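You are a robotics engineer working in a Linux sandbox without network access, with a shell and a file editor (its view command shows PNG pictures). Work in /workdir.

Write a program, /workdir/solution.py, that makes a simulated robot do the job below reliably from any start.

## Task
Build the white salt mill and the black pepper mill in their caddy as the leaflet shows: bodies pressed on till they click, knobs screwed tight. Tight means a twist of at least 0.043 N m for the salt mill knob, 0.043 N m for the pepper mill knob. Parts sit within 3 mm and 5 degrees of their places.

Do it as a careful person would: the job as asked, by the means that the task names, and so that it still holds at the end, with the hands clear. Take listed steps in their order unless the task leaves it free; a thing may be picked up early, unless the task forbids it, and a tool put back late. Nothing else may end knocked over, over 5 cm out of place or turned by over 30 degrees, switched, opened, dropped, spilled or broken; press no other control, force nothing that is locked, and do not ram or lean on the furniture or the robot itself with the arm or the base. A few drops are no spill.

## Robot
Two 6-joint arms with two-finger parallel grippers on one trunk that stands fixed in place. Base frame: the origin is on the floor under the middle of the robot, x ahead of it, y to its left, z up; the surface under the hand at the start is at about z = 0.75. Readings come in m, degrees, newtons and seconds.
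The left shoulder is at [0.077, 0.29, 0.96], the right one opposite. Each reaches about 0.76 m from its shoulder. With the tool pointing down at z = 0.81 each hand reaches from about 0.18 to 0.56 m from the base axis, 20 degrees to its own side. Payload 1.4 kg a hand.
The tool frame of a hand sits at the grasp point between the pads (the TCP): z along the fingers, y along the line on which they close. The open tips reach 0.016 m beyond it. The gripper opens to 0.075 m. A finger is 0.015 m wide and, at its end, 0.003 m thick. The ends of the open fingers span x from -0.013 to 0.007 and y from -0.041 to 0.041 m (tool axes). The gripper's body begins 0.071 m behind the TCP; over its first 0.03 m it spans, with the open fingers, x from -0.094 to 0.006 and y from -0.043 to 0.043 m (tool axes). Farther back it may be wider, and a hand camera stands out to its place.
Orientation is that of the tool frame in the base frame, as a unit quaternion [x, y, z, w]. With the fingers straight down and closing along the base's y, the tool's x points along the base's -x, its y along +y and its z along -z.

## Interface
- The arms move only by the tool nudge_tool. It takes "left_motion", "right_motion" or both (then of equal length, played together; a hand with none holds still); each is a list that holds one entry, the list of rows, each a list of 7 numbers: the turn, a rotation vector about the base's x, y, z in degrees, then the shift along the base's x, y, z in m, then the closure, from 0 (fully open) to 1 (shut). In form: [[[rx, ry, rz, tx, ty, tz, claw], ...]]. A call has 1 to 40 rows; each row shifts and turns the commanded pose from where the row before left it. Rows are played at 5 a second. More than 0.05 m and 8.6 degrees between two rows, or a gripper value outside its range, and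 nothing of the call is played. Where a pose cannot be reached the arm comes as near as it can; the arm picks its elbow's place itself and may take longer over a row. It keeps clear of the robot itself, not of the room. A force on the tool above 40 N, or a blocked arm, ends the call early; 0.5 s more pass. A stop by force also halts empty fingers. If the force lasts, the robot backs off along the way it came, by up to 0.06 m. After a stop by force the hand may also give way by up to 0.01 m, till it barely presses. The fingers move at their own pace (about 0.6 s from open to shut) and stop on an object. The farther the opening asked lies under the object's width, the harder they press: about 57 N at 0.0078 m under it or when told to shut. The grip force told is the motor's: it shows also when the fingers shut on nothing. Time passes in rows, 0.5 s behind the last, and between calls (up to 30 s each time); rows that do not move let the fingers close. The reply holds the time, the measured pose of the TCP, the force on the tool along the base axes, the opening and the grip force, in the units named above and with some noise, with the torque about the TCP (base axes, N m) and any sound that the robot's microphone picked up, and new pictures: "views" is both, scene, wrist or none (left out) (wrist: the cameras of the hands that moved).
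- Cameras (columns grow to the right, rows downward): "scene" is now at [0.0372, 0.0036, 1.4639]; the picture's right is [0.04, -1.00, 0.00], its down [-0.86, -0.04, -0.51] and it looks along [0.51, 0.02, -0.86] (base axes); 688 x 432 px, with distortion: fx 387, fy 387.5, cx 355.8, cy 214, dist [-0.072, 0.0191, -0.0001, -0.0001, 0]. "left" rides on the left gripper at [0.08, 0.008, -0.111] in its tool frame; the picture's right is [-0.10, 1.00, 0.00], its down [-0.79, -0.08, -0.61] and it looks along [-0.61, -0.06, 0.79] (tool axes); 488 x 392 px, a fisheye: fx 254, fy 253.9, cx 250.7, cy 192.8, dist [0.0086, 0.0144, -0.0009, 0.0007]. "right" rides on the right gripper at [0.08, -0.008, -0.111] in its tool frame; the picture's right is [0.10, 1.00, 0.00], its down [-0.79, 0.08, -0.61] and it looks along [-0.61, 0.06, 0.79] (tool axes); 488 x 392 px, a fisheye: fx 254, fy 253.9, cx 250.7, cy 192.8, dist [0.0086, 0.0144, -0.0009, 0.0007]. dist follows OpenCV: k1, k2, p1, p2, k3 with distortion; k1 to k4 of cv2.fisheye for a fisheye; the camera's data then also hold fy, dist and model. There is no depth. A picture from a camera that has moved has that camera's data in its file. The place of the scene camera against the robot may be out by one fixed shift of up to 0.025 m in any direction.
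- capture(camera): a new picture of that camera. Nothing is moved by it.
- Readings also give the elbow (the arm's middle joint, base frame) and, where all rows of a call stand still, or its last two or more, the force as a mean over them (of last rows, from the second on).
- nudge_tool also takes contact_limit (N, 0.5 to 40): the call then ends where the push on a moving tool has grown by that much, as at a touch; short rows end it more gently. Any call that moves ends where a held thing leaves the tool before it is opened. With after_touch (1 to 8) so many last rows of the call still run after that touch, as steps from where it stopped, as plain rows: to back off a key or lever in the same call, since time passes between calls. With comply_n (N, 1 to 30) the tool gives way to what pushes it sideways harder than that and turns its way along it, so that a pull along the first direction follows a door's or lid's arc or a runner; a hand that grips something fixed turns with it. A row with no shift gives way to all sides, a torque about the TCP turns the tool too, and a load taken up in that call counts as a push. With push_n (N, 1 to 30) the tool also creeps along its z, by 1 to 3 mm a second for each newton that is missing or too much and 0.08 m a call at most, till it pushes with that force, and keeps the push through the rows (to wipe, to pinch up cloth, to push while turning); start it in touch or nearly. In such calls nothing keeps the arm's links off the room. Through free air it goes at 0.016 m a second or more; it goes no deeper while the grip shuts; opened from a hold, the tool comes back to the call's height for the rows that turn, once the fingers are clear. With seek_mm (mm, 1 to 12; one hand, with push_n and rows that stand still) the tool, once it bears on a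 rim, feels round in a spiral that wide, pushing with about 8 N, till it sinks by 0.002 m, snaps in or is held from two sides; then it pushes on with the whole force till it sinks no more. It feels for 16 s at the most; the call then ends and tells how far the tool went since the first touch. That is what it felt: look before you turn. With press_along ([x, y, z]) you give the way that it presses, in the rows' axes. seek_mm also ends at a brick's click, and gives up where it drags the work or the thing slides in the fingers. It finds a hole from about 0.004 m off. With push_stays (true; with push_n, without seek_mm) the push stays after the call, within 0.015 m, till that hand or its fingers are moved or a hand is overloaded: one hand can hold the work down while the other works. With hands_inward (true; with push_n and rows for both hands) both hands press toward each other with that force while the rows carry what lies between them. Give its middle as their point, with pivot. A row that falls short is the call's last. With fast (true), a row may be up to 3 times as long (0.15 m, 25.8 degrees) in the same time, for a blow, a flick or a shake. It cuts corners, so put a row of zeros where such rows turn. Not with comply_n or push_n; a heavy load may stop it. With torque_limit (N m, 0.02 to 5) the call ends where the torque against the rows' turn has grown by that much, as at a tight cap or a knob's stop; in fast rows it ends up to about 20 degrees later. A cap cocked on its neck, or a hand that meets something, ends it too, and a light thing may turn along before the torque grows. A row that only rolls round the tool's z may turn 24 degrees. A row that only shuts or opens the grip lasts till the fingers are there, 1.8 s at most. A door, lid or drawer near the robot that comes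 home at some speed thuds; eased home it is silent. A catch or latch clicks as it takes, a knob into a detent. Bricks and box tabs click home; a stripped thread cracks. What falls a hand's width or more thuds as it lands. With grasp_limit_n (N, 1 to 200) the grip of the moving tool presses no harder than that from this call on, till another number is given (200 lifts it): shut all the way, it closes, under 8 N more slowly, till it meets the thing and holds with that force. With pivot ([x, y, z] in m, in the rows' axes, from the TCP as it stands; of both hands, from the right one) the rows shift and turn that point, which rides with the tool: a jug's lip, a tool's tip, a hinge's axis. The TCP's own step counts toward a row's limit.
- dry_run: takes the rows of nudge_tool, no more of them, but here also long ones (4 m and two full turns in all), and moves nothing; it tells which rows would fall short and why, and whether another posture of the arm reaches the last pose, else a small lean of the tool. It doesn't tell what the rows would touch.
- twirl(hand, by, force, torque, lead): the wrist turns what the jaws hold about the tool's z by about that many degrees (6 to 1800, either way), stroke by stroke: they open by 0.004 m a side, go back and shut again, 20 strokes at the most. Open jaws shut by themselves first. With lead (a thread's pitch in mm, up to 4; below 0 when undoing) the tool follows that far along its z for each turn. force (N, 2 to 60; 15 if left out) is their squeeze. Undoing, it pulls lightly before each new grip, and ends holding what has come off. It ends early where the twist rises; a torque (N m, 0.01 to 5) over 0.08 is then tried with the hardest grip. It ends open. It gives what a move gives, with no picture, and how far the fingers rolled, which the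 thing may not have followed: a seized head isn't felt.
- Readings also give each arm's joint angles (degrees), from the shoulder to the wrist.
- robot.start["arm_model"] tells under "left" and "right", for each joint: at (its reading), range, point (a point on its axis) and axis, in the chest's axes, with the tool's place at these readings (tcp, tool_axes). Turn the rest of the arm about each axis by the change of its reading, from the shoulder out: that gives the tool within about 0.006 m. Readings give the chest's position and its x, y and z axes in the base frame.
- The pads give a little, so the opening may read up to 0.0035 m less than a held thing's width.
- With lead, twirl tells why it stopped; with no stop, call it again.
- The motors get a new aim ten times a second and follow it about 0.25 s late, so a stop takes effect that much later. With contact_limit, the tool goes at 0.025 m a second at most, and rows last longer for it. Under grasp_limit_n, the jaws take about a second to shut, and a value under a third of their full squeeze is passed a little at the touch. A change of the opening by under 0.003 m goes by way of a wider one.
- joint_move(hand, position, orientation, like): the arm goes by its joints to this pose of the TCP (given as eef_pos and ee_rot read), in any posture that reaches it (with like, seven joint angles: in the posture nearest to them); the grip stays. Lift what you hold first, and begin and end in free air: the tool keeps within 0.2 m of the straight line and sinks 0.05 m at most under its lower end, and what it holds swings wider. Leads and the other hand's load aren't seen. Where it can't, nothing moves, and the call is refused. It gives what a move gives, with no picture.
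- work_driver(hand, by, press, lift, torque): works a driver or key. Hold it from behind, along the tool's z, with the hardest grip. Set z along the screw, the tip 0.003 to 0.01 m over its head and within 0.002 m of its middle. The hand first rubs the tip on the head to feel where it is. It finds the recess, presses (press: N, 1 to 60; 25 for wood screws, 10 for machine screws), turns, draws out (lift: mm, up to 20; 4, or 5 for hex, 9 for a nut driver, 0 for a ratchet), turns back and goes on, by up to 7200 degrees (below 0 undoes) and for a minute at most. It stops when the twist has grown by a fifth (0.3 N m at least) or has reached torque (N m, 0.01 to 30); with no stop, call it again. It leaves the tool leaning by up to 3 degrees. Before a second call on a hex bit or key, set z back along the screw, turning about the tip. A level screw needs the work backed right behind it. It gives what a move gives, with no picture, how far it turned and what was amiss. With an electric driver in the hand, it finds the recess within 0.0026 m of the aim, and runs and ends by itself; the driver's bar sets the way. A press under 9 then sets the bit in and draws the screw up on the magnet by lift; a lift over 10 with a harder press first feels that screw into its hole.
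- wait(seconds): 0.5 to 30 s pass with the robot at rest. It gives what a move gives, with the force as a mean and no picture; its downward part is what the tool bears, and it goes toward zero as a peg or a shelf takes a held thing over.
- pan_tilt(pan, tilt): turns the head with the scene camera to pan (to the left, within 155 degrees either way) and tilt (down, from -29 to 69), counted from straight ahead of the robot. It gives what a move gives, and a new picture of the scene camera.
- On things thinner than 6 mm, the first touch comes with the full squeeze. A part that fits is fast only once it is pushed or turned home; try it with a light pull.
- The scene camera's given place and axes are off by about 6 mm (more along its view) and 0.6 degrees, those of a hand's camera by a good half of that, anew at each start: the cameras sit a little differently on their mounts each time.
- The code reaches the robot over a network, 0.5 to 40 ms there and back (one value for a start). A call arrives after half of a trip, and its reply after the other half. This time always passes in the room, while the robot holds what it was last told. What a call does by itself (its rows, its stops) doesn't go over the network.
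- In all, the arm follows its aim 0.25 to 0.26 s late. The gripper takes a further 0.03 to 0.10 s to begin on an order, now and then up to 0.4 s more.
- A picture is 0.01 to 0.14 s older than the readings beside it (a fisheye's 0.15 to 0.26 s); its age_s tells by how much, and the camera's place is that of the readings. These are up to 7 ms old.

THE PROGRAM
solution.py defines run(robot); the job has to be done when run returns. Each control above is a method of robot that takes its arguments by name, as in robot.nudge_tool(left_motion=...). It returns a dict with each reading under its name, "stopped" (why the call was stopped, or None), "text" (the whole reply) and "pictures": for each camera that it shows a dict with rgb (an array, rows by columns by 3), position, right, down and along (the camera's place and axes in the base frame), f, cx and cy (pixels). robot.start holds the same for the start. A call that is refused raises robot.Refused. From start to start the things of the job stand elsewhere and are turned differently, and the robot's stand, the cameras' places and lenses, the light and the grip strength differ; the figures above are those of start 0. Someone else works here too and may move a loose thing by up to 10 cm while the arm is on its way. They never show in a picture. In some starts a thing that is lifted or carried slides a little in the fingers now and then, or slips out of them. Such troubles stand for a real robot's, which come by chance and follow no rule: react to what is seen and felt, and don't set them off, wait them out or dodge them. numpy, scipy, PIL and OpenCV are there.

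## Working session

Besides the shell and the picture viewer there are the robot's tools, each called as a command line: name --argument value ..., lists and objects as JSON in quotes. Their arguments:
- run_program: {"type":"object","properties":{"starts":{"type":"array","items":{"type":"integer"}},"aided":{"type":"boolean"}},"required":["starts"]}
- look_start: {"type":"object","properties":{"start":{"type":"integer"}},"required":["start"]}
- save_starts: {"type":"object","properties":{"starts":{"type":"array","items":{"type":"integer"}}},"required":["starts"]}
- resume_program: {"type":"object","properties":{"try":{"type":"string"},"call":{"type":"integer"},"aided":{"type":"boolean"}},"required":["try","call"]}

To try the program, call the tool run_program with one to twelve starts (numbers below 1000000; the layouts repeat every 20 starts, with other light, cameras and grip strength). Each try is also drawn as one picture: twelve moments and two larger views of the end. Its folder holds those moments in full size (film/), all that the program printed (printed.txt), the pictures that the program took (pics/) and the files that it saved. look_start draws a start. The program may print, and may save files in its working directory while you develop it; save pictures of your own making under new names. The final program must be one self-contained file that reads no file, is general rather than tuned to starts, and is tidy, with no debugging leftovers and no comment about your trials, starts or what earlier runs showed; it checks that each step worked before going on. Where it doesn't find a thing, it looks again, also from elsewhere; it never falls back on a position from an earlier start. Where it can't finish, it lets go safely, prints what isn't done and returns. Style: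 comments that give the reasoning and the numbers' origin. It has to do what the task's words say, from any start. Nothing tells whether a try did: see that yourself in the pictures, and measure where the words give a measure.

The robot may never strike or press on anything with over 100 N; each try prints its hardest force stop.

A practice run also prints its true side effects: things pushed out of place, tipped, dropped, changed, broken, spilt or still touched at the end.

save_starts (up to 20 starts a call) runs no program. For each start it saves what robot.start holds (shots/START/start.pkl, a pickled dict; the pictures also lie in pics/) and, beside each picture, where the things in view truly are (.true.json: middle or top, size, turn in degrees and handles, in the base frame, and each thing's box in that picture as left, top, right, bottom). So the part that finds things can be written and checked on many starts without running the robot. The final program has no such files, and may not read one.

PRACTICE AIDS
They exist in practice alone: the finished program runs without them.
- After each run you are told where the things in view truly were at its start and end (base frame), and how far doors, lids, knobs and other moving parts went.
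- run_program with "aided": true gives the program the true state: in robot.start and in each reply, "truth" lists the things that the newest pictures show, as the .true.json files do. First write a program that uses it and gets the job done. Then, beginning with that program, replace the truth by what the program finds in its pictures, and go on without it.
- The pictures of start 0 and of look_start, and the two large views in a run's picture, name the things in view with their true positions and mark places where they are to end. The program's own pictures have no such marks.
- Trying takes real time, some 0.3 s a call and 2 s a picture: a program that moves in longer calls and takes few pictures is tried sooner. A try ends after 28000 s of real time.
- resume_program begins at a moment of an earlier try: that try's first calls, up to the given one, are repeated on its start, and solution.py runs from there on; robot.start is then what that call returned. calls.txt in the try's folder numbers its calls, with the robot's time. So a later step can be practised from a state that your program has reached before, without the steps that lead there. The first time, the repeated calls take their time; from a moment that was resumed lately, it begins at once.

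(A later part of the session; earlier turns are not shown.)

```bash
cd /workdir; ls; cmp solution.py tmp/v29/solution.py && echo same; wc -l solution.py src/*.py; ls runs 2>/dev/null | tail -5
```

```text
build.sh
cam.py
dev
kin.py
mkblob.py
mont.py
pics
runs
shots
show.py
solution.py
src
start0
tmp
zoom.py
same
  2019 solution.py
   145 src/p1_kin.py
   171 src/p2_shapes.py
   323 src/p3_view.py
   216 src/p4_arm.py
   131 src/p5_find.py
   261 src/p6_world.py
   167 src/p7_plan.py
   200 src/p8_hands.py
   405 src/p9_job.py
  4038 total
029_start167
029_start168
029_start169
029_start170
029_start171
```

```bash
cd /workdir; ls runs/029_start162 runs/029_start162/* | head -50; cat runs/029_start162/printed.txt; cat runs/029_start162/calls.txt | wc -l
```

```text
runs/029_start162/calls.txt
runs/029_start162/film.png
runs/029_start162/printed.txt
runs/029_start162/solution.py

runs/029_start162:
calls.txt
film.png
printed.txt
solution.py
Trying to fit the pepper body: something near the pepper body has been moved.
Trying to fit the pepper body: the pepper body slipped out of the fingers.
Trying to fit the pepper body: something near the pepper body has been moved.
Trying to fit the pepper body: something near the pepper body has been moved.
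Trying to fit the pepper body: the pepper body is nowhere to be seen.
Trying to fit the pepper body: the fingers didn't close on the pepper body.
Not done: fit the pepper body; fit the salt head; fit the pepper head; fit the salt knob; fit the pepper knob; screw down the salt knob; screw down the pepper knob; tighten the salt knob; tighten the pepper knob.
270
```

View /workdir/runs/029_start162/film.png

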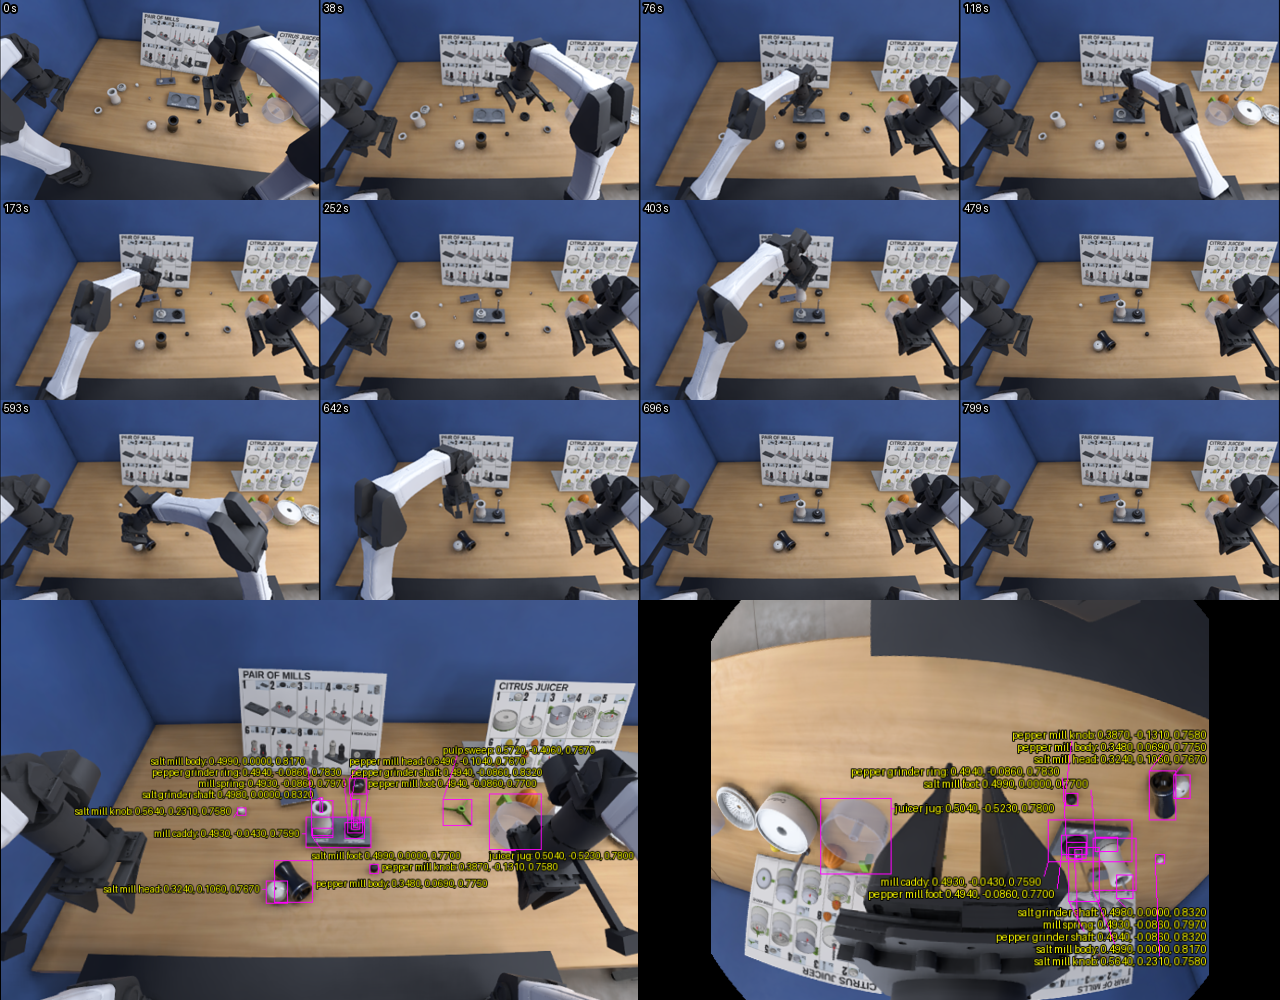

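```bash
cd /workdir; cat src/p1_kin.py src/p2_shapes.py
```

```text
"""Build the salt mill and the pepper mill in their caddy.

The leaflet's order is kept, each step for both mills: feet, shafts, rings, springs, bodies,
heads and knobs.

The parts fit with about 1 mm of play, while the fingertips lie several millimetres and degrees
from where the motors read them. So nothing is done by the readings alone. One Kalman filter
holds the errors of both arms, the seats of the cameras and the poses of all things; each picture
of a hand's camera corrects it by the outlines of the parts in view, the held one included.
Things are found, and found again when they have been moved or dropped, by their colour against
the wood.

Each step is checked: a grip by its width, a fit by the depth that the part is seen to reach, a
body by its click, a knob by its height and the twist that it takes. A step that fails is tried
again after a new look, with another grip.

Units are metres, radians and newtons unless stated; poses are in the base frame.
"""
from collections import Counter, namedtuple
from functools import lru_cache
from itertools import product

import cv2
import numpy as np
from scipy.interpolate import PchipInterpolator
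from scipy.spatial.transform import Rotation

MM, DEG = 0.001, np.pi / 180
UP = np.array([0.0, 0.0, 1.0])
TABLE = 0.75
SIDE = {"left": 1.0, "right": -1.0}


# ---------------------------------------------------------------- geometry

def unit(v):
    return v / np.maximum(np.linalg.norm(v, axis=-1, keepdims=True), 1e-12)


def skew(v):
    return np.array([[0, -v[2], v[1]], [v[2], 0, -v[0]], [-v[1], v[0], 0]])


def turn(vector):
    """Rotation matrix of a rotation vector."""
    return cv2.Rodrigues(np.array(vector, float))[0]


def turn_vector(R):
    return Rotation.from_matrix(R).as_rotvec()


def turn_onto(a, b):
    """The least rotation that lays the unit vector a on b."""
    axis = np.cross(a, b)
    return turn(unit(axis) * np.arctan2(np.linalg.norm(axis), a @ b))


def rx(a):
    return turn([a, 0, 0])


def ry(a):
    return turn([0, a, 0])


def rz(a):
    return turn([0, 0, a])


def placed(cloud, p, R):
    """A cloud of points at one pose or at each of an array of poses."""
    return cloud @ np.swapaxes(R, -1, -2) + p[..., None, :]


def wrap(angle, period=2 * np.pi):
    return (angle + period / 2) % period - period / 2


# ---------------------------------------------------------------- the arm's chain

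# Link lengths and joint ranges are those of robot.start["arm_model"]. Joint vectors here hold
# the six moving joints: swing, shoulder, elbow, wrist pitch, wrist yaw and roll.
UPPER_ARM, FOREARM, WRIST, HAND, CRANK = 0.264, (0.245, 0.06), 0.074, 0.1663, 0.044
LOWEST = np.array([-148, -88, -88, -178, -88, -118]) * DEG
HIGHEST = np.array([148, 118, 85, -2, 88, 118]) * DEG
DOWN = np.diag([-1.0, 1.0, -1.0])


def shoulder(side):
    return np.array([0.06, 0.3 * side, 0.96])


def attitude(heading, lean):
    """Tool axes with the fingers down, their tips swung toward the heading by lean."""
    return rz(heading) @ ry(-lean) @ DOWN


def forward(side, q):
    """TCP, tool axes, and a point on and the direction of each joint's axis."""
    swing = rz(q[0])
    upper, fore, wrist = (swing @ ry(a) for a in np.cumsum(q[1:4]))
    hand = wrist @ rx(q[4])
    links = [shoulder(side), swing[:, 0] * 0.02, upper[:, 2] * UPPER_ARM,
             fore @ [FOREARM[0], 0, FOREARM[1]], -wrist[:, 2] * WRIST, np.zeros(3)]
    points = np.cumsum(links, axis=0)
    axes = np.array([UP, swing[:, 1], swing[:, 1], swing[:, 1], wrist[:, 0], hand[:, 2]])
    R = hand @ rz(q[5]) @ DOWN
    return points[5] + R @ [CRANK, 0, HAND], R, points, axes


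def inverse(side, p, R):
    """Joint angles (elbow up) for a pose, or for arrays of poses; NaN beyond reach."""
    w = p - CRANK * R[..., 0] - HAND * R[..., 2] - shoulder(side)
    swing = np.arctan2(w[..., 1], w[..., 0])
    c, s = np.cos(swing)[..., None], np.sin(swing)[..., None]
    M = R @ DOWN
    ahead, across = c * M[..., 0, :] + s * M[..., 1, :], c * M[..., 1, :] - s * M[..., 0, :]
    pitch = np.arctan2(ahead[..., 2], M[..., 2, 2])
    u = np.hypot(w[..., 0], w[..., 1]) - 0.02 + WRIST * np.sin(pitch)
    v = w[..., 2] + WRIST * np.cos(pitch)
    fore = np.hypot(*FOREARM)
    c = (u * u + v * v - UPPER_ARM ** 2 - fore ** 2) / (2 * UPPER_ARM * fore)
    bend = np.arccos(np.where(np.abs(c) < 1, c, np.nan))
    lift = np.arctan2(u, v) - np.arctan2(fore * np.sin(bend), UPPER_ARM + fore * c)
    elbow = bend - np.arctan2(*FOREARM)
    return np.stack([swing, lift, elbow, pitch - lift - elbow, -np.arcsin(np.clip(across[..., 2], -1, 1)),
                     np.arctan2(across[..., 0], across[..., 1])], axis=-1)


def leeway(q):
    """How far the joints are from their stops. A nearly straight elbow counts as a stop, and so
    does an arm so folded that its wrist nears its own shoulder."""
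    room = np.minimum(q - np.maximum(LOWEST, [-9, -9, -64 * DEG, -9, -9, -9]), HIGHEST - q).min(axis=-1)
    return np.nan_to_num(np.minimum(room, 62 * DEG - q[..., 2] + q[..., 1]), nan=-1.0)


def weight_torques(p, R, points, axes):
    """Torque of gravity on each joint (N m), with rough link masses: only its trend matters."""
    middles = np.array([*((points[1:4] + points[2:5]) / 2), points[4] + R @ [0, 0, 0.03],
                        points[4] + R @ [0.01, 0, 0.08]])
    pull = -9.81 * np.array([1.4, 1.0, 0.45, 0.35, 0.7])[:, None] * UP
    moments = np.einsum("jkx,jx->jk", np.cross(middles - points[:, None], pull), axes)
    return np.triu(moments, -1).sum(axis=1)


# ---------------------------------------------------------------- shapes

ANGLES = np.linspace(0, 2 * np.pi, 128, endpoint=False)
OUTWARD = np.c_[np.cos(ANGLES), np.sin(ANGLES), 0 * ANGLES]
ROUND = np.cross(UP, OUTWARD)


def circle(radius, z, centre=(0, 0), hole=False):
    """Rows of edge points: place, direction along the edge, direction out of the material."""
    return np.c_[OUTWARD * radius + [*centre, z], ROUND, -OUTWARD if hole else OUTWARD]


def line(a, b, out):
    n = max(2, int(np.linalg.norm(b - a) / MM))
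    return np.c_[a + (b - a) * ((np.arange(n) + 0.5) / n)[:, None], np.tile(np.r_[unit(b - a), out], (n, 1))]


class Turned:
    """A turned part, from (radius, height) points in mm: smooth walls, sharp rims and its bore."""

    def __init__(self, walls, rims=(), holes=(), bore=((0, 0),)):
        self.walls = []
        for wall in walls:
            wall = np.array(wall) * MM
            along = np.r_[0, np.cumsum(np.linalg.norm(np.diff(wall, axis=0), axis=1))]
            curve = PchipInterpolator(along, wall)
            s = np.linspace(0, along[-1], max(3, int(along[-1] / (0.7 * MM))))
            self.walls.append(np.c_[curve(s), unit(curve(s, 1))[:, ::-1] * [1, -1]])
        self.profile, self.bore = np.vstack(self.walls)[:, :2], np.array(bore) * MM
        self.radius, self.height = self.profile.max(axis=0)
        self.rims = [circle(r * MM, z * MM) for r, z in rims] + [circle(r * MM, z * MM, hole=True) for r, z in holes]
        self.cloud = np.unique(np.vstack(self.pieces()), axis=0)

    def pieces(self, least=0.0):
        """Convex slices about 11 mm thick, none thinner than the radius least."""
        cuts = [wall[np.linspace(0, len(wall) - 1, len(wall) // 16 + 2).astype(int), :2] for wall in self.walls]
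        return [np.vstack([OUTWARD[::8] * max(r, least) + UP * z for r, z in pair])
                for wall in cuts for pair in zip(wall, wall[1:])]

    def radius_at(self, z):
        return np.interp(z, self.profile[:, 1], self.profile[:, 0])

    def inside(self, X, skin=0.2 * MM):
        r, z = np.hypot(X[..., 0], X[..., 1]), X[..., 2]
        bore = np.interp(z, self.bore[:, 1], self.bore[:, 0])
        return (z > skin) & (z < self.height - skin) & (r < self.radius_at(z) - skin) & (r > bore + skin)

    def edges(self, eye):
        """The rims, and the points where the line of sight from eye grazes a wall."""
        rows = list(self.rims)
        far, bearing = np.hypot(eye[0], eye[1]) + 1e-9, np.arctan2(eye[1], eye[0])
        for wall in self.walls:
            graze = wall[:, 0] - wall[:, 3] * (eye[2] - wall[:, 1]) / np.maximum(wall[:, 2], 1e-3)
            seen = np.abs(graze) < far
            spread = np.arccos(graze[seen] / far)
            gap = far * np.cos(ANGLES - bearing)[:, None] - graze
            j, i = np.nonzero(gap[:, :-1] * gap[:, 1:] < 0)
            share = (gap[j, i] / (gap[j, i] - gap[j, i + 1]))[:, None]
            w = np.vstack([wall[seen], wall[seen], wall[i] * (1 - share) + wall[i + 1] * share])
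            a = np.r_[bearing + spread, bearing - spread, ANGLES[j]]
            out = np.c_[np.cos(a), np.sin(a), 0 * a]
            X, normal = out * w[:, :1] + UP * w[:, 1:2], out * w[:, 2:3] + UP * w[:, 3:4]
            rows.append(np.c_[X, unit(np.cross(normal, eye - X)), normal])
        return np.vstack(rows)


class Slab:
    """A block with round wells that stands on low pads, in mm."""

    def __init__(self, size, pads=0, wells=(), well_radius=0, well_depth=0):
        self.half, self.height = np.array(size[:2]) * MM / 2, size[2] * MM
        self.radius = np.hypot(*self.half)
        self.wells = np.reshape(wells, (-1, 2)) * MM
        self.well_radius, self.floor = well_radius * MM, self.height - well_depth * MM
        corners = [np.r_[self.half * k, 0] for k in ((1, 1), (-1, 1), (-1, -1), (1, -1))]
        low, top, rows = UP * pads * MM, UP * self.height, []
        self.cloud = np.array([corner + z for corner in corners for z in (low, top)])
        for a, b in zip(corners, corners[1:] + corners[:1]):
            rows += [line(a + low, b + low, unit(a + b)), line(a + top, b + top, unit(a + b)), line(a + low, a + top, unit(a))]
        self.rows = np.vstack(rows + [circle(self.well_radius, self.height, w, hole=True) for w in self.wells])

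    def pieces(self, least=0.0):
        return [self.cloud]

    def inside(self, X, skin=0.2 * MM):
        solid = (np.abs(X[..., :2]) < self.half - skin).all(-1) & (X[..., 2] > skin) & (X[..., 2] < self.height - skin)
        for well in self.wells:
            solid &= (np.linalg.norm(X[..., :2] - well, axis=-1) > self.well_radius + skin) | (X[..., 2] < self.floor)
        return solid

    def edges(self, eye):
        return self.rows


# The kit's sizes, as its outlines in the hands' pictures give them.
SHAPES = {
    "foot": Turned([[(26.1, 1), (26.1, 11.9)], [(19, 11.9), (19, 16.3), (18, 19)]],
                   [(26.1, 1), (26.1, 11.9), (18, 19), (8.1, 14)], [(14.9, 19), (4.9, 14)], [(0, 13.3), (14.9, 13.4)]),
    "ring": Turned([[(13.9, 0), (13.9, 3.8)], [(18.5, 3.8), (18.5, 13.9)]],
                   [(13.9, 0), (18.5, 3.8), (18.5, 13.9)], [(11.6, 13.9)], [(11.6, 0)]),
    "knob": Turned([[(9.5, 0), (9.9, 4), (9.9, 10), (8.7, 14), (8.2, 14.9)], [(8.2, 14.9), (1, 17.2)]],
                   [(9.5, 0), (8.2, 14.9)]),
    "spring": Turned([[(6.15, 0), (6.15, 15.4)]], [(6.15, 0), (6.15, 15.4)]),
    "head": Turned([[(13.6, 0), (13.6, 6)], [(23.4, 7.8), (23.6, 9), (24, 15), (23.15, 22), (20.2, 28.2)],
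                    [(20.2, 28.2), (14, 32), (8, 34)]], [(13.6, 0), (23.4, 7.8), (20.2, 28.2)]),
    "body": Turned([[(26, 0), (26, 10), (25, 18), (22.65, 27), (21.1, 36), (20.2, 50), (21, 63), (23.1, 76), (23.1, 88)]],
                   [(26, 0), (23.1, 88)], [(14.65, 88)], [(14.65, 0)]),
    "shaft": Turned([[(3.6, 0), (3.6, 10)], [(11.2, 10.1), (6.6, 23.8)], [(2.95, 23.8), (2.95, 122)], [(2.3, 122), (2.3, 133.7)]],
                    [(11.2, 10.1), (6.6, 23.8), (2.3, 133.7)]),
    "caddy": Slab((168, 83.6, 17.8), 1.8, [(-43, 4), (43, 4)], 27.7, 7.4),
    "holder": Slab((110, 48, 11.1)),
}

# For each part, in the leaflet's order, in mm: the height of its lower end over the foot's when
# it is home, and when it is first lined up (all from the ring on pass the shaft's tip); the
# height of the fingertips on it; and its width there. Then the grip's force in N.
Part = namedtuple("Part", "seat high grip width force")
PARTS = {kind: Part(*np.array(sizes[:4]) * MM, sizes[4]) for kind, sizes in {
    "foot": (0, 35, 8, 52, 30), "shaft": (4.6, 45, 58, 5, 60), "ring": (15.5, 152, 6.5, 37, 30),
    "spring": (28.6, 154, 5, 12.5, 15), "body": (12, 152, 66, 46, 50), "head": (94.3, 158, 10.5, 48, 40),
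    "knob": (128.5, 158, 4.5, 19.5, 25)}.items()}
TIP = PARTS["shaft"].seat + SHAPES["shaft"].height

# A finger's outline as its own camera sees it, from the back edge round the tip to the outer
# edge: tool x, distance outward from the pad, tool z, in mm.
FINGER = np.array([(-32.3, 0, -21.6), (-6.5, 0, 14.1), (5.5, 0, 14.7), (6.8, 2.2, 13.6), (7.5, 6.6, -14.3),
                   (9.6, 20.6, -53.8)]) * MM
FINGER_ROOT = np.array([(-60, 0, -62), (10, 0, -66), (10, 23, -64), (10, 23, -72), (-60, 23, -72)]) * MM


def finger_points(outline, opening, side):
    return (outline + [0, opening / 2, 0]) * [1, side, 1]


class Fingers:
    """The edges of both fingers in the tool frame."""

    def __init__(self, opening):
        rows = []
        for side in (-1, 1):
            corners = finger_points(FINGER, opening, side)
            rows += [line(a, b, unit(a + b - 2 * corners.mean(axis=0))) for a, b in zip(corners, corners[1:])]
        self.rows = np.vstack(rows)

    def edges(self, eye):
        return self.rows


def box(x0, x1, y0, y1, z0, z1, gap):
    """Points about gap apart on the faces of a box given in mm."""
    X = np.stack(np.meshgrid(*(np.linspace(a, b, int((b - a) / gap) + 2)
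                               for a, b in ((x0, x1), (y0, y1), (z0, z1)))), axis=-1).reshape(-1, 3)
    return X[((X == X.min(axis=0)) | (X == X.max(axis=0))).any(axis=1)] * MM


BALL = unit(box(-1, 1, -1, 1, -1, 1, 1))


def hand_pieces(opening):
    """The hand as convex sets of points in the tool frame: fingers, body, motor and camera."""
    slices = [box(np.interp(-z, (-15, 74), (-7, -70)), 8, 0, np.interp(-z, (-15, 14, 54, 74), (3, 7, 21, 23)), z, z, 11)
              for z in (15, 9, 2, -6, -14, -24, -34, -44, -54, -64, -74)]
    fingers = [finger_points(np.vstack(pair), opening, side) for pair in zip(slices, slices[1:]) for side in (-1, 1)]
    return fingers + [box(-94, 8, -43, 43, -101, -71, 13), box(-74, -14, -30, 30, -205, -110, 22),
                      box(66, 96, -22, 22, -135, -102, 16), box(10, 66, -8, 8, -150, -120, 20)]


@lru_cache(64)
def hand_cloud(opening):
    return np.unique(np.vstack(hand_pieces(opening)), axis=0)
```

```bash
cd /workdir; cat src/p3_view.py src/p4_arm.py
```

```text
# ---------------------------------------------------------------- what is believed

class Belief:
    """A Kalman filter's state: small corrections to every uncertain quantity, and their covariance."""

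    def __init__(self):
        self.x, self.P = np.zeros(0), np.zeros((0, 0))

    def add(self, spread):
        n = len(spread)
        self.x, self.P = np.pad(self.x, (0, n)), np.pad(self.P, (0, n))
        block = slice(len(self.x) - n, len(self.x))
        self.forget(block, spread)
        return block

    def forget(self, block, spread):
        self.x[block] = self.P[block, :] = self.P[:, block] = 0
        self.loosen(block, spread)

    def loosen(self, block, spread):
        self.P[block, block] += np.diag(np.square(spread))

    def confirm(self, A):
        """A measurement A @ state, with unit noise, came out as expected."""
        AP = A @ self.P
        self.P -= AP.T @ np.linalg.solve(AP @ A.T + np.eye(len(A)), AP)

    def fade(self, block, kept, spread):
        self.x[block] *= kept
        self.P[block, :] *= kept
        self.P[:, block] *= kept
        self.loosen(block, spread * np.sqrt(1 - kept ** 2))


def spread(shift, tilt):
    """Standard deviations of a pose, from mm and degrees (one number or three of each)."""
    return np.r_[np.ones(3) * shift * MM, np.ones(3) * tilt * DEG]


class Frame:
    """An uncertain pose that rides on a parent frame, or on the room where that is None."""

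    def __init__(self, belief, parent=None, p=np.zeros(3), R=np.eye(3), doubt=np.zeros(6)):
        self.belief, self.block = belief, belief.add(doubt)
        self.parent, self.p, self.R = parent, np.array(p, float), R

    def attach(self, parent, p, R, doubt):
        self.parent, self.p, self.R = parent, np.array(p, float), R
        self.belief.forget(self.block, doubt)

    def local(self):
        x = self.belief.x[self.block]
        return self.p + x[:3], turn(x[3:]) @ self.R

    def pose(self):
        p, R = self.local()
        if self.parent is None:
            return p, R
        origin, axes = self.parent.pose()
        return origin + axes @ p, axes @ R

    def twists(self):
        """The frame's shift and turn about the room's origin for a unit of each state."""
        if self.parent is None:
            G, axes = np.zeros((6, len(self.belief.x))), np.eye(3)
        else:
            G, axes = self.parent.twists(), self.parent.pose()[1]
        G[:, self.block] = np.block([[axes, skew(self.pose()[0]) @ axes], [0 * axes, axes]])
        return G


class Thing(Frame):
    def __init__(self, belief, kind, mill=None):
        super().__init__(belief)
        self.kind, self.mill, self.shape = kind, mill, SHAPES.get(kind)
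        self.name = f"{mill} {kind}" if mill else kind
        self.found = self.home = False
        # The glossy black parts mirror the table at their edges, and so look this much smaller.
        self.gloss = 0.22 * (mill == "pepper" and kind in ("body", "head", "knob"))

    def attach(self, parent, p, R, doubt):
        super().attach(parent, p, R, doubt)
        self.found = True

    def carriers(self):
        """This thing, and the things that it stands on."""
        return [self, *self.parent.carriers()] if isinstance(self.parent, Thing) else [self]

    def known(self):
        return all(t.found for t in self.carriers())

    def pieces(self, least=0.0):
        return [placed(X, *self.pose()) for X in self.shape.pieces(least)]


# ---------------------------------------------------------------- pictures

class View:
    """A picture with its lens; the camera's pose is a Frame, so it follows the belief."""

    def __init__(self, picture, camera):
        self.camera, self.fisheye = camera, picture["model"] == "fisheye"
        self.K = np.array([[picture["f"], 0, picture["cx"]], [0, picture["fy"], picture["cy"]], [0, 0, 1.0]])
        self.dist = np.array(picture["dist"], float)
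        self.rgb = picture["rgb"]
        self.image = cv2.GaussianBlur(self.rgb.astype(np.float32), (0, 0), 0.6)
        self.height, self.width = self.rgb.shape[:2]
        self.free = np.pad(np.ones((self.height - 8, self.width - 8), np.uint8), 4)
        if self.fisheye:
            v, u = np.ogrid[:self.height, :self.width]
            self.free[np.hypot(u - self.K[0, 2], v - self.K[1, 2]) > 1.06 * self.K[0, 0]] = 0
        self.responses = {}
        self.refresh()

    def refresh(self):
        self.p, self.R = self.camera.pose()

    def project(self, X):
        c, k = (np.reshape(X, (-1, 3)) - self.p) @ self.R, self.dist
        if self.fisheye:
            r = np.hypot(c[:, 0], c[:, 1]) + 1e-12
            angle = np.arctan2(r, c[:, 2])
            scale = angle * np.polyval([*k[::-1], 1], np.minimum(angle, 1.4) ** 2) / r
            x, y = c[:, 0] * scale, c[:, 1] * scale
        else:
            x, y = c[:, :2].T / np.maximum(c[:, 2], 0.01)
            r2 = np.minimum(x * x + y * y, 2.5)
            scale = np.polyval([k[4], k[1], k[0], 1], r2)
            x, y = (x * scale + 2 * k[2] * x * y + k[3] * (r2 + 2 * x * x),
                    y * scale + 2 * k[3] * x * y + k[2] * (r2 + 2 * y * y))
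        return np.c_[self.K[0, 0] * x + self.K[0, 2], self.K[1, 1] * y + self.K[1, 2]]

    def rays(self, uv):
        undistort = cv2.fisheye.undistortPoints if self.fisheye else cv2.undistortPoints
        xy = undistort(np.array(uv, float).reshape(-1, 1, 2), self.K, self.dist).reshape(-1, 2)
        return unit(np.c_[xy, np.ones(len(xy))] @ self.R.T)

    def on_plane(self, uv, z):
        d = self.rays(uv)
        return self.p + d * ((z - self.p[2]) / np.minimum(d[:, 2], -1e-3))[:, None]

    def flow(self, X):
        """Pixels moved for a unit twist of the points: an array points x 2 x 6."""
        uv = self.project(X)
        g = np.stack([self.project(X + step) - uv for step in np.eye(3) * 1e-5], axis=2) * 1e5
        return np.concatenate([g, np.cross(X[:, None], g)], axis=2)

    def at(self, image, uv):
        u = np.clip(uv[..., 0] + 0.5, 0, self.width - 1).astype(int)
        return image[np.clip(uv[..., 1] + 0.5, 0, self.height - 1).astype(int), u]

    def sample(self, uv):
        uv = uv.astype(np.float32)
        return cv2.remap(self.image, uv[..., 0], uv[..., 1], cv2.INTER_CUBIC, borderMode=cv2.BORDER_REPLICATE)

    def cover(self, X, margin):
        """Mark the outline of the points X, and margin pixels round it, as not to be used."""
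        if ((X - self.p) @ self.R[:, 2]).max() > 0:
            hull = cv2.convexHull(np.clip(self.project(X), -4000, 4000).round().astype(np.int32))
            cv2.fillConvexPoly(self.free, hull, 0)
            cv2.polylines(self.free, [hull], True, 0, 2 * margin + 1)

    def response(self, slack):
        """For eight directions, how clearly an edge runs that way within slack pixels."""
        if slack not in self.responses:
            gx, gy = (cv2.Sobel(self.image, -1, k, 1 - k, scale=1 / 8) for k in (1, 0))
            xx, xy, yy = ((a * b).sum(axis=2) for a, b in ((gx, gx), (gx, gy), (gy, gy)))
            disc = cv2.getStructuringElement(cv2.MORPH_ELLIPSE, (2 * slack + 1,) * 2)
            maps, faint = [], 3 + 0.045 * self.image.mean(axis=2)
            for a in np.arange(8) * np.pi / 8:
                c, s = float(np.cos(a)), float(np.sin(a))
                share = (xx * c * c + 2 * xy * c * s + yy * s * s) / (xx + yy + faint ** 2)
                maps.append(cv2.GaussianBlur(cv2.dilate(share * share * self.free, disc), (0, 0), 0.3 + slack / 2))
            self.responses[slack] = np.stack(maps)
        return self.responses[slack]

    def edge_score(self, uv, normals, slack):
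        """The response at outline points; points that can't be seen get a middling value."""
        u = np.clip(uv[..., 0] + 0.5, 0, self.width - 1).astype(np.int32)
        v = np.clip(uv[..., 1] + 0.5, 0, self.height - 1).astype(np.int32)
        way = np.round(np.arctan2(normals[:, 1], normals[:, 0]) * 8 / np.pi).astype(int) % 8
        return np.where(self.free[v, u], self.response(slack)[way, v, u], 0.2)

    def steps(self, uv, normals, reach):
        """Offset along the normals to the most likely colour step, and that step's strength."""
        s = np.arange(-np.ceil(2 * reach) - 3, np.ceil(2 * reach) + 4) / 2
        colours = self.sample(uv[:, None] + s[:, None] * normals[:, None])
        slope = np.linalg.norm(colours[:, 2:] - colours[:, :-2], axis=2)
        s, middle = s[2:-2], slope[:, 1:-1]
        peak = (middle >= slope[:, :-2]) & (middle > slope[:, 2:])
        merit = peak * np.sqrt(middle) * np.exp(-0.5 * (s / (0.8 * reach)) ** 2)
        i, j = np.arange(len(uv)), merit.argmax(axis=1)
        a, b, c = slope[i, j], slope[i, j + 1], slope[i, j + 2]
        strength = b * peak[i, j] / (4 + 0.08 * colours[i, j + 2].mean(axis=1))
        return s[j] + 0.25 * np.clip((a - c) / np.minimum(a - 2 * b + c, -1e-6), -1, 1), strength


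def hidden(X, eye, solids):
    """Which points lie behind one of the solids, given as (shape, place, axes)."""
    out = np.zeros(len(X), bool)
    far = np.linalg.norm(eye - X, axis=1)
    way = (eye - X) / far[:, None]
    for shape, p, R in solids:
        x, e = (X - p) @ R, way @ R
        a = e[:, 0] ** 2 + e[:, 1] ** 2 + 1e-12
        b = (x[:, 0] * e[:, 0] + x[:, 1] * e[:, 1]) / a
        half = np.sqrt(np.maximum(b * b - (x[:, 0] ** 2 + x[:, 1] ** 2 - shape.radius ** 2) / a, 0))
        ends = np.sort(np.c_[-x[:, 2], shape.height - x[:, 2]] / (e[:, 2:] + 1e-9), axis=1)
        first = np.maximum(np.maximum(-b - half, ends[:, 0]), 0.5 * MM)
        last = np.minimum(np.minimum(half - b, ends[:, 1]), far)
        k = np.nonzero((last > first) & ~out)[0]
        if len(k):
            s = first[k, None] + (last - first)[k, None] * np.linspace(0, 1, 28) ** 1.5
            out[k] = shape.inside(x[k, None] + s[..., None] * e[k, None]).any(axis=1)
    return out


def outline(view, shape, p, R, solids, gap=2.0):
    """The visible edge points of a shape, about gap pixels apart: in its own frame, and their
    outward normals in the picture."""
    rows = shape.edges((view.p - p) @ R)
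    X = rows[:, :3] @ R.T + p
    uv = view.project(X)
    k = np.nonzero(view.at(view.free, uv))[0]
    cell = np.floor(uv[k] / gap).astype(int)
    k = k[np.unique(cell[:, 0] * 4096 + cell[:, 1], return_index=True)[1]]
    if len(k):
        k = k[~hidden(X[k], view.p, solids)]
    along, out = (view.project(X[k] + rows[k, i:i + 3] @ R.T * 1e-5) - uv[k] for i in (3, 6))
    normals = unit(along[:, ::-1] * [-1, 1])
    return rows[k, :3], normals * np.where((normals * out).sum(axis=1) < 0, -1, 1)[:, None]


class Trace:
    """One thing's outline in one picture, and what it tells about their relative pose."""

    # What the edges can't tell, in pixels: a shift common to all of them, and a swelling by
    # blur and shadow.
    SCATTER, COMMON = 0.6, np.array([0.15, 0.15, 0.3])

    def __init__(self, view, thing, solids):
        self.view, self.thing = view, thing
        self.points, self.normals = outline(view, thing.shape, *thing.pose(), solids)
        self.support = 0.0

    def linearise(self):
        p, R = self.thing.pose()
        X = self.points @ R.T + p
        self.uv, self.flow = self.view.project(X), self.view.flow(X)
        self.G = self.thing.twists() - self.view.camera.twists()
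        self.J = np.einsum("ni,nij->nj", self.normals, self.flow)

    def doubt(self):
        """How many pixels the outline may lie from where it is expected."""
        C = self.G @ self.thing.belief.P @ self.G.T
        return np.sqrt(np.einsum("nij,jk,nik->n", self.flow, C, self.flow).mean())

    def measure(self, reach):
        self.reach = reach
        self.offsets, strength = self.view.steps(self.uv, self.normals, reach)
        self.offsets += self.thing.gloss
        self.clear = np.minimum(strength, 1) ** 2
        self.swell = 0.0

    def equations(self, change):
        """Rows A, y with A @ (change of the state) = y up to unit noise; stray edges count less."""
        miss = self.offsets - self.J @ (self.G @ change) - self.swell
        self.support = np.mean(np.sqrt(self.clear) * np.exp(-0.5 * (miss / 0.7) ** 2))
        scatter = self.SCATTER * max(1.0, self.reach / 2)
        weight = np.sqrt(self.clear / (1 + (miss / (0.3 * self.reach)) ** 2) ** 1.5) / scatter
        rows = np.c_[self.normals, np.ones(len(miss)), self.J, self.offsets] * weight[:, None]
        prior = np.pad(np.diag(1 / self.COMMON), ((0, 7), (0, 7)))
        T = np.linalg.qr(np.vstack([rows, prior]), mode="r")
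        self.swell = np.linalg.solve(T[:3, :3], T[:3, 9] - T[:3, 3:9] @ (self.G @ change))[2]
        return T[3:9, 3:9] @ self.G, T[3:9, 9]


def search(belief, view, traces, rng, count=2500):
    """Move the state to where the outlines lie best on the picture's edges, by trying many
    draws from its uncertainty and then, ever more finely, round the best of them."""
    G = np.vstack([t.G for t in traces])
    values, vectors = np.linalg.eigh(G @ belief.P @ G.T)
    kept = values > 1e-12
    to_state = belief.P @ G.T @ vectors[:, kept] / np.sqrt(values[kept])
    thin = max(1, sum(len(t.uv) for t in traces) // 250)
    uv, normals = (np.vstack([getattr(t, name)[::thin] for t in traces]) for name in ("uv", "normals"))
    moves = np.vstack([t.flow[::thin].reshape(-1, 6) @ t.G @ to_state for t in traces])
    _, sizes, modes = np.linalg.svd(moves / np.sqrt(len(uv)), full_matrices=False)
    modes, sizes = modes[sizes > 0.5], sizes[sizes > 0.5]
    moves = (moves @ modes.T).T.astype(np.float32)
    best, stride = np.zeros((1, len(sizes))), np.full(len(sizes), 1.3)
    for slack in (5, 3, 2, 1):
        if slack > 1 and sizes.max(initial=0) < 1.5 * slack:
            continue
        draws = best[rng.integers(len(best), size=count)] + stride * rng.standard_normal((count, len(sizes)))
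        draws = np.vstack([best, draws])
        places = uv.astype(np.float32) + (draws.astype(np.float32) @ moves).reshape(len(draws), -1, 2)
        merit = view.edge_score(places, normals, slack).mean(axis=1) - 0.002 * (draws ** 2).sum(axis=1)
        best, stride = draws[np.argsort(-merit)[:12]], np.minimum(0.6 * slack / sizes, 0.5)
        count = 700
    belief.x += to_state @ modes.T @ best[0]
    view.refresh()


def settle(belief, view, traces, prior, reaches):
    """Gauss-Newton steps of the state toward the edges, from the prior state; returns the
    covariance that would follow."""
    for reach in reaches:
        for trace in traces:
            trace.linearise()
            trace.measure(reach)
        change = np.zeros_like(prior)
        for _ in range(4):
            A, y = (np.concatenate(part) for part in zip(*(t.equations(change) for t in traces)))
            AP = A @ belief.P
            gain = np.linalg.solve(AP @ A.T + np.eye(len(y)), AP).T
            change = prior - belief.x + gain @ (y + A @ (belief.x - prior))
        belief.x += change
        view.refresh()
    P = belief.P - gain @ AP
    return (P + P.T) / 2


# ---------------------------------------------------------------- an arm

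class Arm:
    """One arm: where its tool truly is, given the readings, and how to bring it somewhere.

    The readings come from the motors. The true pose differs by an offset of each joint, a sag
    in proportion to its load, its play, and the seat of the arm's base; all are states of the
    belief, learnt from the hand's pictures. "drift" takes up the rest near the present posture.
    """

    # As the readings show: how far each joint trails its aim by friction (the shoulder the more,
    # the more it bears), how far it hangs, how exactly it comes to rest (it slips in jumps),
    # and its stiffness in N m a radian.
    FRICTION = np.array([0.2, 0.35, 0.4, 0.56, 0.42, 0.4]) * DEG
    BY_LOAD, HANG = np.array([0, 0.07, 0, 0, 0, 0]) * DEG, np.array([0, 0.15, 0, 0.1, 0.05, 0]) * DEG
    SCATTER = np.array([0.1, 0.17, 0.25, 0.17, 0.13, 0.13]) * DEG
    STIFFNESS = np.array([80, 80, 80, 10, 10, 10])
    DRIFT = np.array([0.07, 0.08, 0.1, 0.12, 0.12, 0.12]) * DEG

    def __init__(self, belief, name, reply):
        self.belief, self.name, self.side = belief, name, SIDE[name]
        self.base = Frame(belief, None, shoulder(self.side), np.eye(3), spread(10, np.array([0.3, 1.0, 0.2])))
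        self.offset = belief.add(np.full(6, 2.0 * DEG))
        self.sag = belief.add(np.array([0, 0.2, 0.2, 0.8, 0.8, 0.3]) * DEG)
        self.play = belief.add(np.array([0.25, 0.05, 0.05, 0.1, 0.15, 0.15]) * DEG)
        self.drift = belief.add(self.DRIFT)
        # The camera's given place, and the given doubt of it.
        self.camera = Frame(belief, self, [0.0804, 0.008 * self.side, -0.1113],
                            rz((90 + 5.6 * self.side) * DEG) @ rx(-37.74 * DEG), spread(3, 0.3))
        self.fingers = Thing(belief, "fingers")
        self.fingers.attach(self, np.zeros(3), np.eye(3), np.zeros(6))
        self.q, self.flank, self.closure, self.held = None, np.zeros(6), 0.0, None
        self.resting = self.steadying = False
        self.barred = []  # postures beyond which the robot wouldn't go
        self.trail, self.run, self.meant = np.zeros((2, 6)), np.zeros(6), np.zeros(6)
        self.read(reply)
        self.aim = self.read_pose

    def read(self, reply):
        """Take the readings: the joint angles are given to 0.1 degrees, the TCP more finely."""
        angles = np.array(reply[self.name + "_joint angles"])[[0, 1, 3, 4, 5, 6]]
        q = (angles - [0, 0, 90, 90, 90, 0]) * [-self.side, 1, 1, 1, self.side, self.side] * DEG
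        self.read_pose = (np.array(reply[self.name + "_eef_pos"]),
                          Rotation.from_quat(reply[self.name + "_ee_rot"]).as_matrix())
        p, R, points, axes = forward(self.side, q)
        weights = 0.06 * DEG / spread(0.1, 0.05)
        J = np.c_[np.cross(axes, p - points), axes].T * weights[:, None]
        miss = np.r_[self.read_pose[0] - p, turn_vector(self.read_pose[1] @ R.T)] * weights
        q += np.linalg.solve(J.T @ J + np.eye(6), J.T @ miss)
        if self.q is not None:
            moved = q - self.q
            self.flank = np.clip(self.flank + moved / (0.3 * DEG) * (np.abs(moved) > 0.08 * DEG), -1, 1)
            self.belief.fade(self.drift, np.exp(-np.linalg.norm(moved) / 0.35 - 0.01), self.DRIFT)
        self.q, self.loads = q, weight_torques(*forward(self.side, q))
        self.opening = reply[self.name + "_grip_width"]
        self.force = np.array(reply.get(self.name + "_mean force", reply[self.name + "_force"]))
        self.moment = np.array(reply[self.name + "_moment"])

    def bent(self, loads, flank):
        x = self.belief.x
        return x[self.offset] + x[self.sag] * loads + x[self.play] * flank + x[self.drift]

    def posture(self):
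        return self.q + self.bent(self.loads, self.flank)

    def chain(self, posture=None):
        p, R, points, axes = forward(self.side, self.posture() if posture is None else posture)
        origin, seat = self.base.pose()
        root = shoulder(self.side)
        return origin + seat @ (p - root), seat @ R, origin + (points - root) @ seat.T, axes @ seat.T

    def pose(self):
        return self.chain()[:2]

    def twists(self):
        _, _, points, axes = self.chain()
        J, G = np.c_[np.cross(points, axes), axes].T, self.base.twists()
        G[:, self.offset] = G[:, self.drift] = J
        G[:, self.sag], G[:, self.play] = J * self.loads, J * self.flank
        return G

    def grip(self):
        """The held part's pose in the tool frame, leaving out its turn about its own axis."""
        place, axes = self.held.local()
        return place, (turn_onto(DOWN @ axes[:, 2], UP) @ DOWN).T

    def posture_for(self, p, R):
        """The true joint angles for a true pose, or for arrays of poses."""
        origin, seat = self.base.pose()
        return inverse(self.side, (p - origin) @ seat + shoulder(self.side), seat.T @ R)

    def leeway(self, posture):
        """Both the true joints and their readings must keep off the stops."""
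        return np.minimum(leeway(posture), leeway(posture - self.bent(self.loads, self.flank)))

    def reading_for(self, posture):
        loads = weight_torques(*forward(self.side, posture))
        q = posture - self.bent(loads, self.flank)
        # A joint that turns back first crosses its play.
        return posture - self.bent(loads, np.clip(self.flank + (q - self.q) / (0.6 * DEG), -1, 1))

    def line(self, p, R, step=0.02):
        """Postures along the straight way from here to a pose, as far as the arm reaches."""
        p0, R0 = self.pose()
        swing = turn_vector(R @ R0.T)
        n = int(max(np.linalg.norm(p - p0) / step, np.linalg.norm(swing) / (6 * DEG))) + 1
        # The last steps are shorter, so that the arm doesn't overshoot.
        shares = np.r_[1:n, n - 0.4, n - 0.13, n] / n if step > 0.006 else np.r_[1:n + 1] / n
        path = np.array([self.posture_for(p0 + (p - p0) * k, turn(swing * k) @ R0) for k in shares])
        return path[np.cumsum(self.leeway(path) < min(-3 * DEG, self.leeway(self.posture()))) == 0]

    def arc(self, point):
        """How a point of the tool frame moves for a radian of the shoulder."""
        origin, axes, points, hinges = self.chain()
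        return np.cross(hinges[1], origin + axes @ point - points[1])

    def trimmed(self, p, R, point, weights):
        """The posture nearest to a pose that a small move can be trusted to reach, or None if
        staying is as good. Each joint that moves adds its scatter, so few are moved. The miss
        (shift and turn) is taken at a point of the tool frame and multiplied by weights."""
        origin, axes, points, hinges = self.chain()
        J = weights @ np.c_[np.cross(hinges, origin + axes @ point - points), hinges].T
        miss = weights @ np.r_[p - origin + (R - axes) @ point, turn_vector(R @ axes.T)]
        best, least = None, miss @ miss
        for moved in list(product((0, 1), repeat=6))[1:]:
            step = np.linalg.solve((J * moved).T @ (J * moved) + np.eye(6) / (8 * DEG) ** 2, (J * moved).T @ miss)
            cost = np.sum((J @ step - miss) ** 2) + np.sum((J * moved * self.SCATTER) ** 2)
            if cost < least and self.leeway(self.posture() + step) > -3 * DEG:
                best, least = self.posture() + step, cost
        return best

    def friction(self):
        return self.FRICTION + self.BY_LOAD * np.abs(self.loads)

    def rows(self, path, push=0.0, point=np.zeros(3)):
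        """Rows for nudge_tool through postures. Each moving joint is aimed beyond its waypoint
        by its friction; a joint that has nowhere to go is aimed where it stands. For a downward
        push (N, one value or one for each posture) at a point of the tool frame, each joint is
        aimed farther by what it yields, so that the soft wrist doesn't turn it sideways."""
        rows, last, run = [], self.q, np.zeros(6)
        for posture, force in zip(path, np.broadcast_to(push, len(path))):
            q = self.reading_for(posture)
            moving = np.abs(q - last) > 0.07 * DEG
            step = moving * (q - last)
            run, last = step + run * (run * step >= 0), last + step
            p, R, points, axes = forward(self.side, q)
            friction = self.FRICTION + self.BY_LOAD * np.abs(weight_torques(p, R, points, axes))
            give = -force * np.cross(axes, p + R @ point - points)[:, 2] / self.STIFFNESS
            trail = self.trail[(run > 0).astype(int), range(6)]
            way = np.where(run != 0, np.sign(run), np.clip(give / (0.3 * DEG), -1, 1))
            rows += self.aim_at(q + way * (friction + trail) - self.HANG + give)
            self.run, self.meant = run, q
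        return rows

    def learn_trail(self):
        """After a move through free air: note how far the joints that ran stopped short."""
        k = np.nonzero(np.abs(self.run) > 1.5 * DEG)[0]
        short = np.sign(self.run) * np.clip(self.meant - self.q, -0.6 * DEG, 0.6 * DEG)
        self.trail[(self.run[k] > 0).astype(int), k] += 0.4 * short[k]
        self.trail = np.clip(self.trail, -0.6 * self.FRICTION, 1.2 * self.FRICTION)

    def aim_at(self, q):
        """Rows that bring the aim to these joint angles. The robot takes shifts to 0.1 mm, so
        they are rounded here, or the aim would wander unnoticed."""
        start, goal = inverse(self.side, *self.aim), np.clip(q, LOWEST + 0.3 * DEG, HIGHEST - 0.3 * DEG)
        start = self.q if np.isnan(start).any() else start
        for n in range(1 + int(np.abs(goal - start).max() / (12 * DEG)), 200):
            steps, (p, R) = [], self.aim
            for k in range(1, n + 1):
                place, axes = forward(self.side, start + (goal - start) * k / n)[:2]
                steps.append(np.r_[(turn_vector(axes @ R.T) / DEG).round(2), (place - p).round(4)])
                p, R = p + steps[-1][3:], turn(steps[-1][:3] * DEG) @ R
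            if (np.linalg.norm(np.reshape(steps, (-1, 2, 3)), axis=2) < [8.4, 0.048]).all():
                break
        self.aim = p, R
        return [[*map(float, step), self.closure] for step in steps]

    def lag(self):
        """How far the joints are from their aim, beyond what friction explains."""
        return np.nan_to_num(np.max(np.abs(inverse(self.side, *self.aim) - self.q) - self.friction()))

    def open_to(self, width):
        self.closure = float(np.clip(1 - width / 0.075, 0, 1))

    def ease(self):
        """Rows that take the strain off the joints, so that they neither creep nor spring."""
        return self.rows([self.posture()])

    def still(self, count):
        return [[0.0] * 6 + [self.closure]] * count

    def pieces(self, posture=None, opening=None):
        """The whole arm as convex sets of points in the room; its links are about 0.09 m thick."""
        p, R, points, _ = self.chain(posture)
        middles = np.vstack([np.linspace(a, b, 4, endpoint=False) for a, b in zip(points[1:4], points[2:5])] + [points[4]])
        balls = middles[:, None] + 0.047 * BALL
        return [placed(X, p, R) for X in hand_pieces(opening or self.opening)] + [np.vstack(pair) for pair in zip(balls, balls[1:])]

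    def berth(self, margin, posture=None):
        """The room that the other hand has to leave this one: the margin round all but the
        fingertips, as the shape of the gripper's body is only roughly given."""
        tcp = self.chain(posture)[0]
        return [(X[:, None] + BALL * margin * ramp(np.linalg.norm(X - tcp, axis=1).min(), 0.03, 0.07)).reshape(-1, 3)
                for X in self.pieces(posture, 0.05)]

    def mask(self, view):
        """Leave the hand's own fingers, carriage and body out of its picture."""
        p, R = self.pose()
        for side in (-1, 1):
            corners = np.vstack([FINGER, FINGER_ROOT])
            view.cover(finger_points(corners, self.opening, side) @ R.T + p, 3)
        for y0, y1, x, z in ((-0.07, 0.07, 0.007, -0.069), (-0.04, 0.023, 0.009, -0.064)):
            ys = np.linspace(y0, y1, 9) if x < 0.01 else (np.linspace(y0, y1, 9) + self.opening / 2) * self.side
            view.cover(np.array([(x, y, depth) for y in ys for depth in (z, -0.16)]) @ R.T + p, 3)
```

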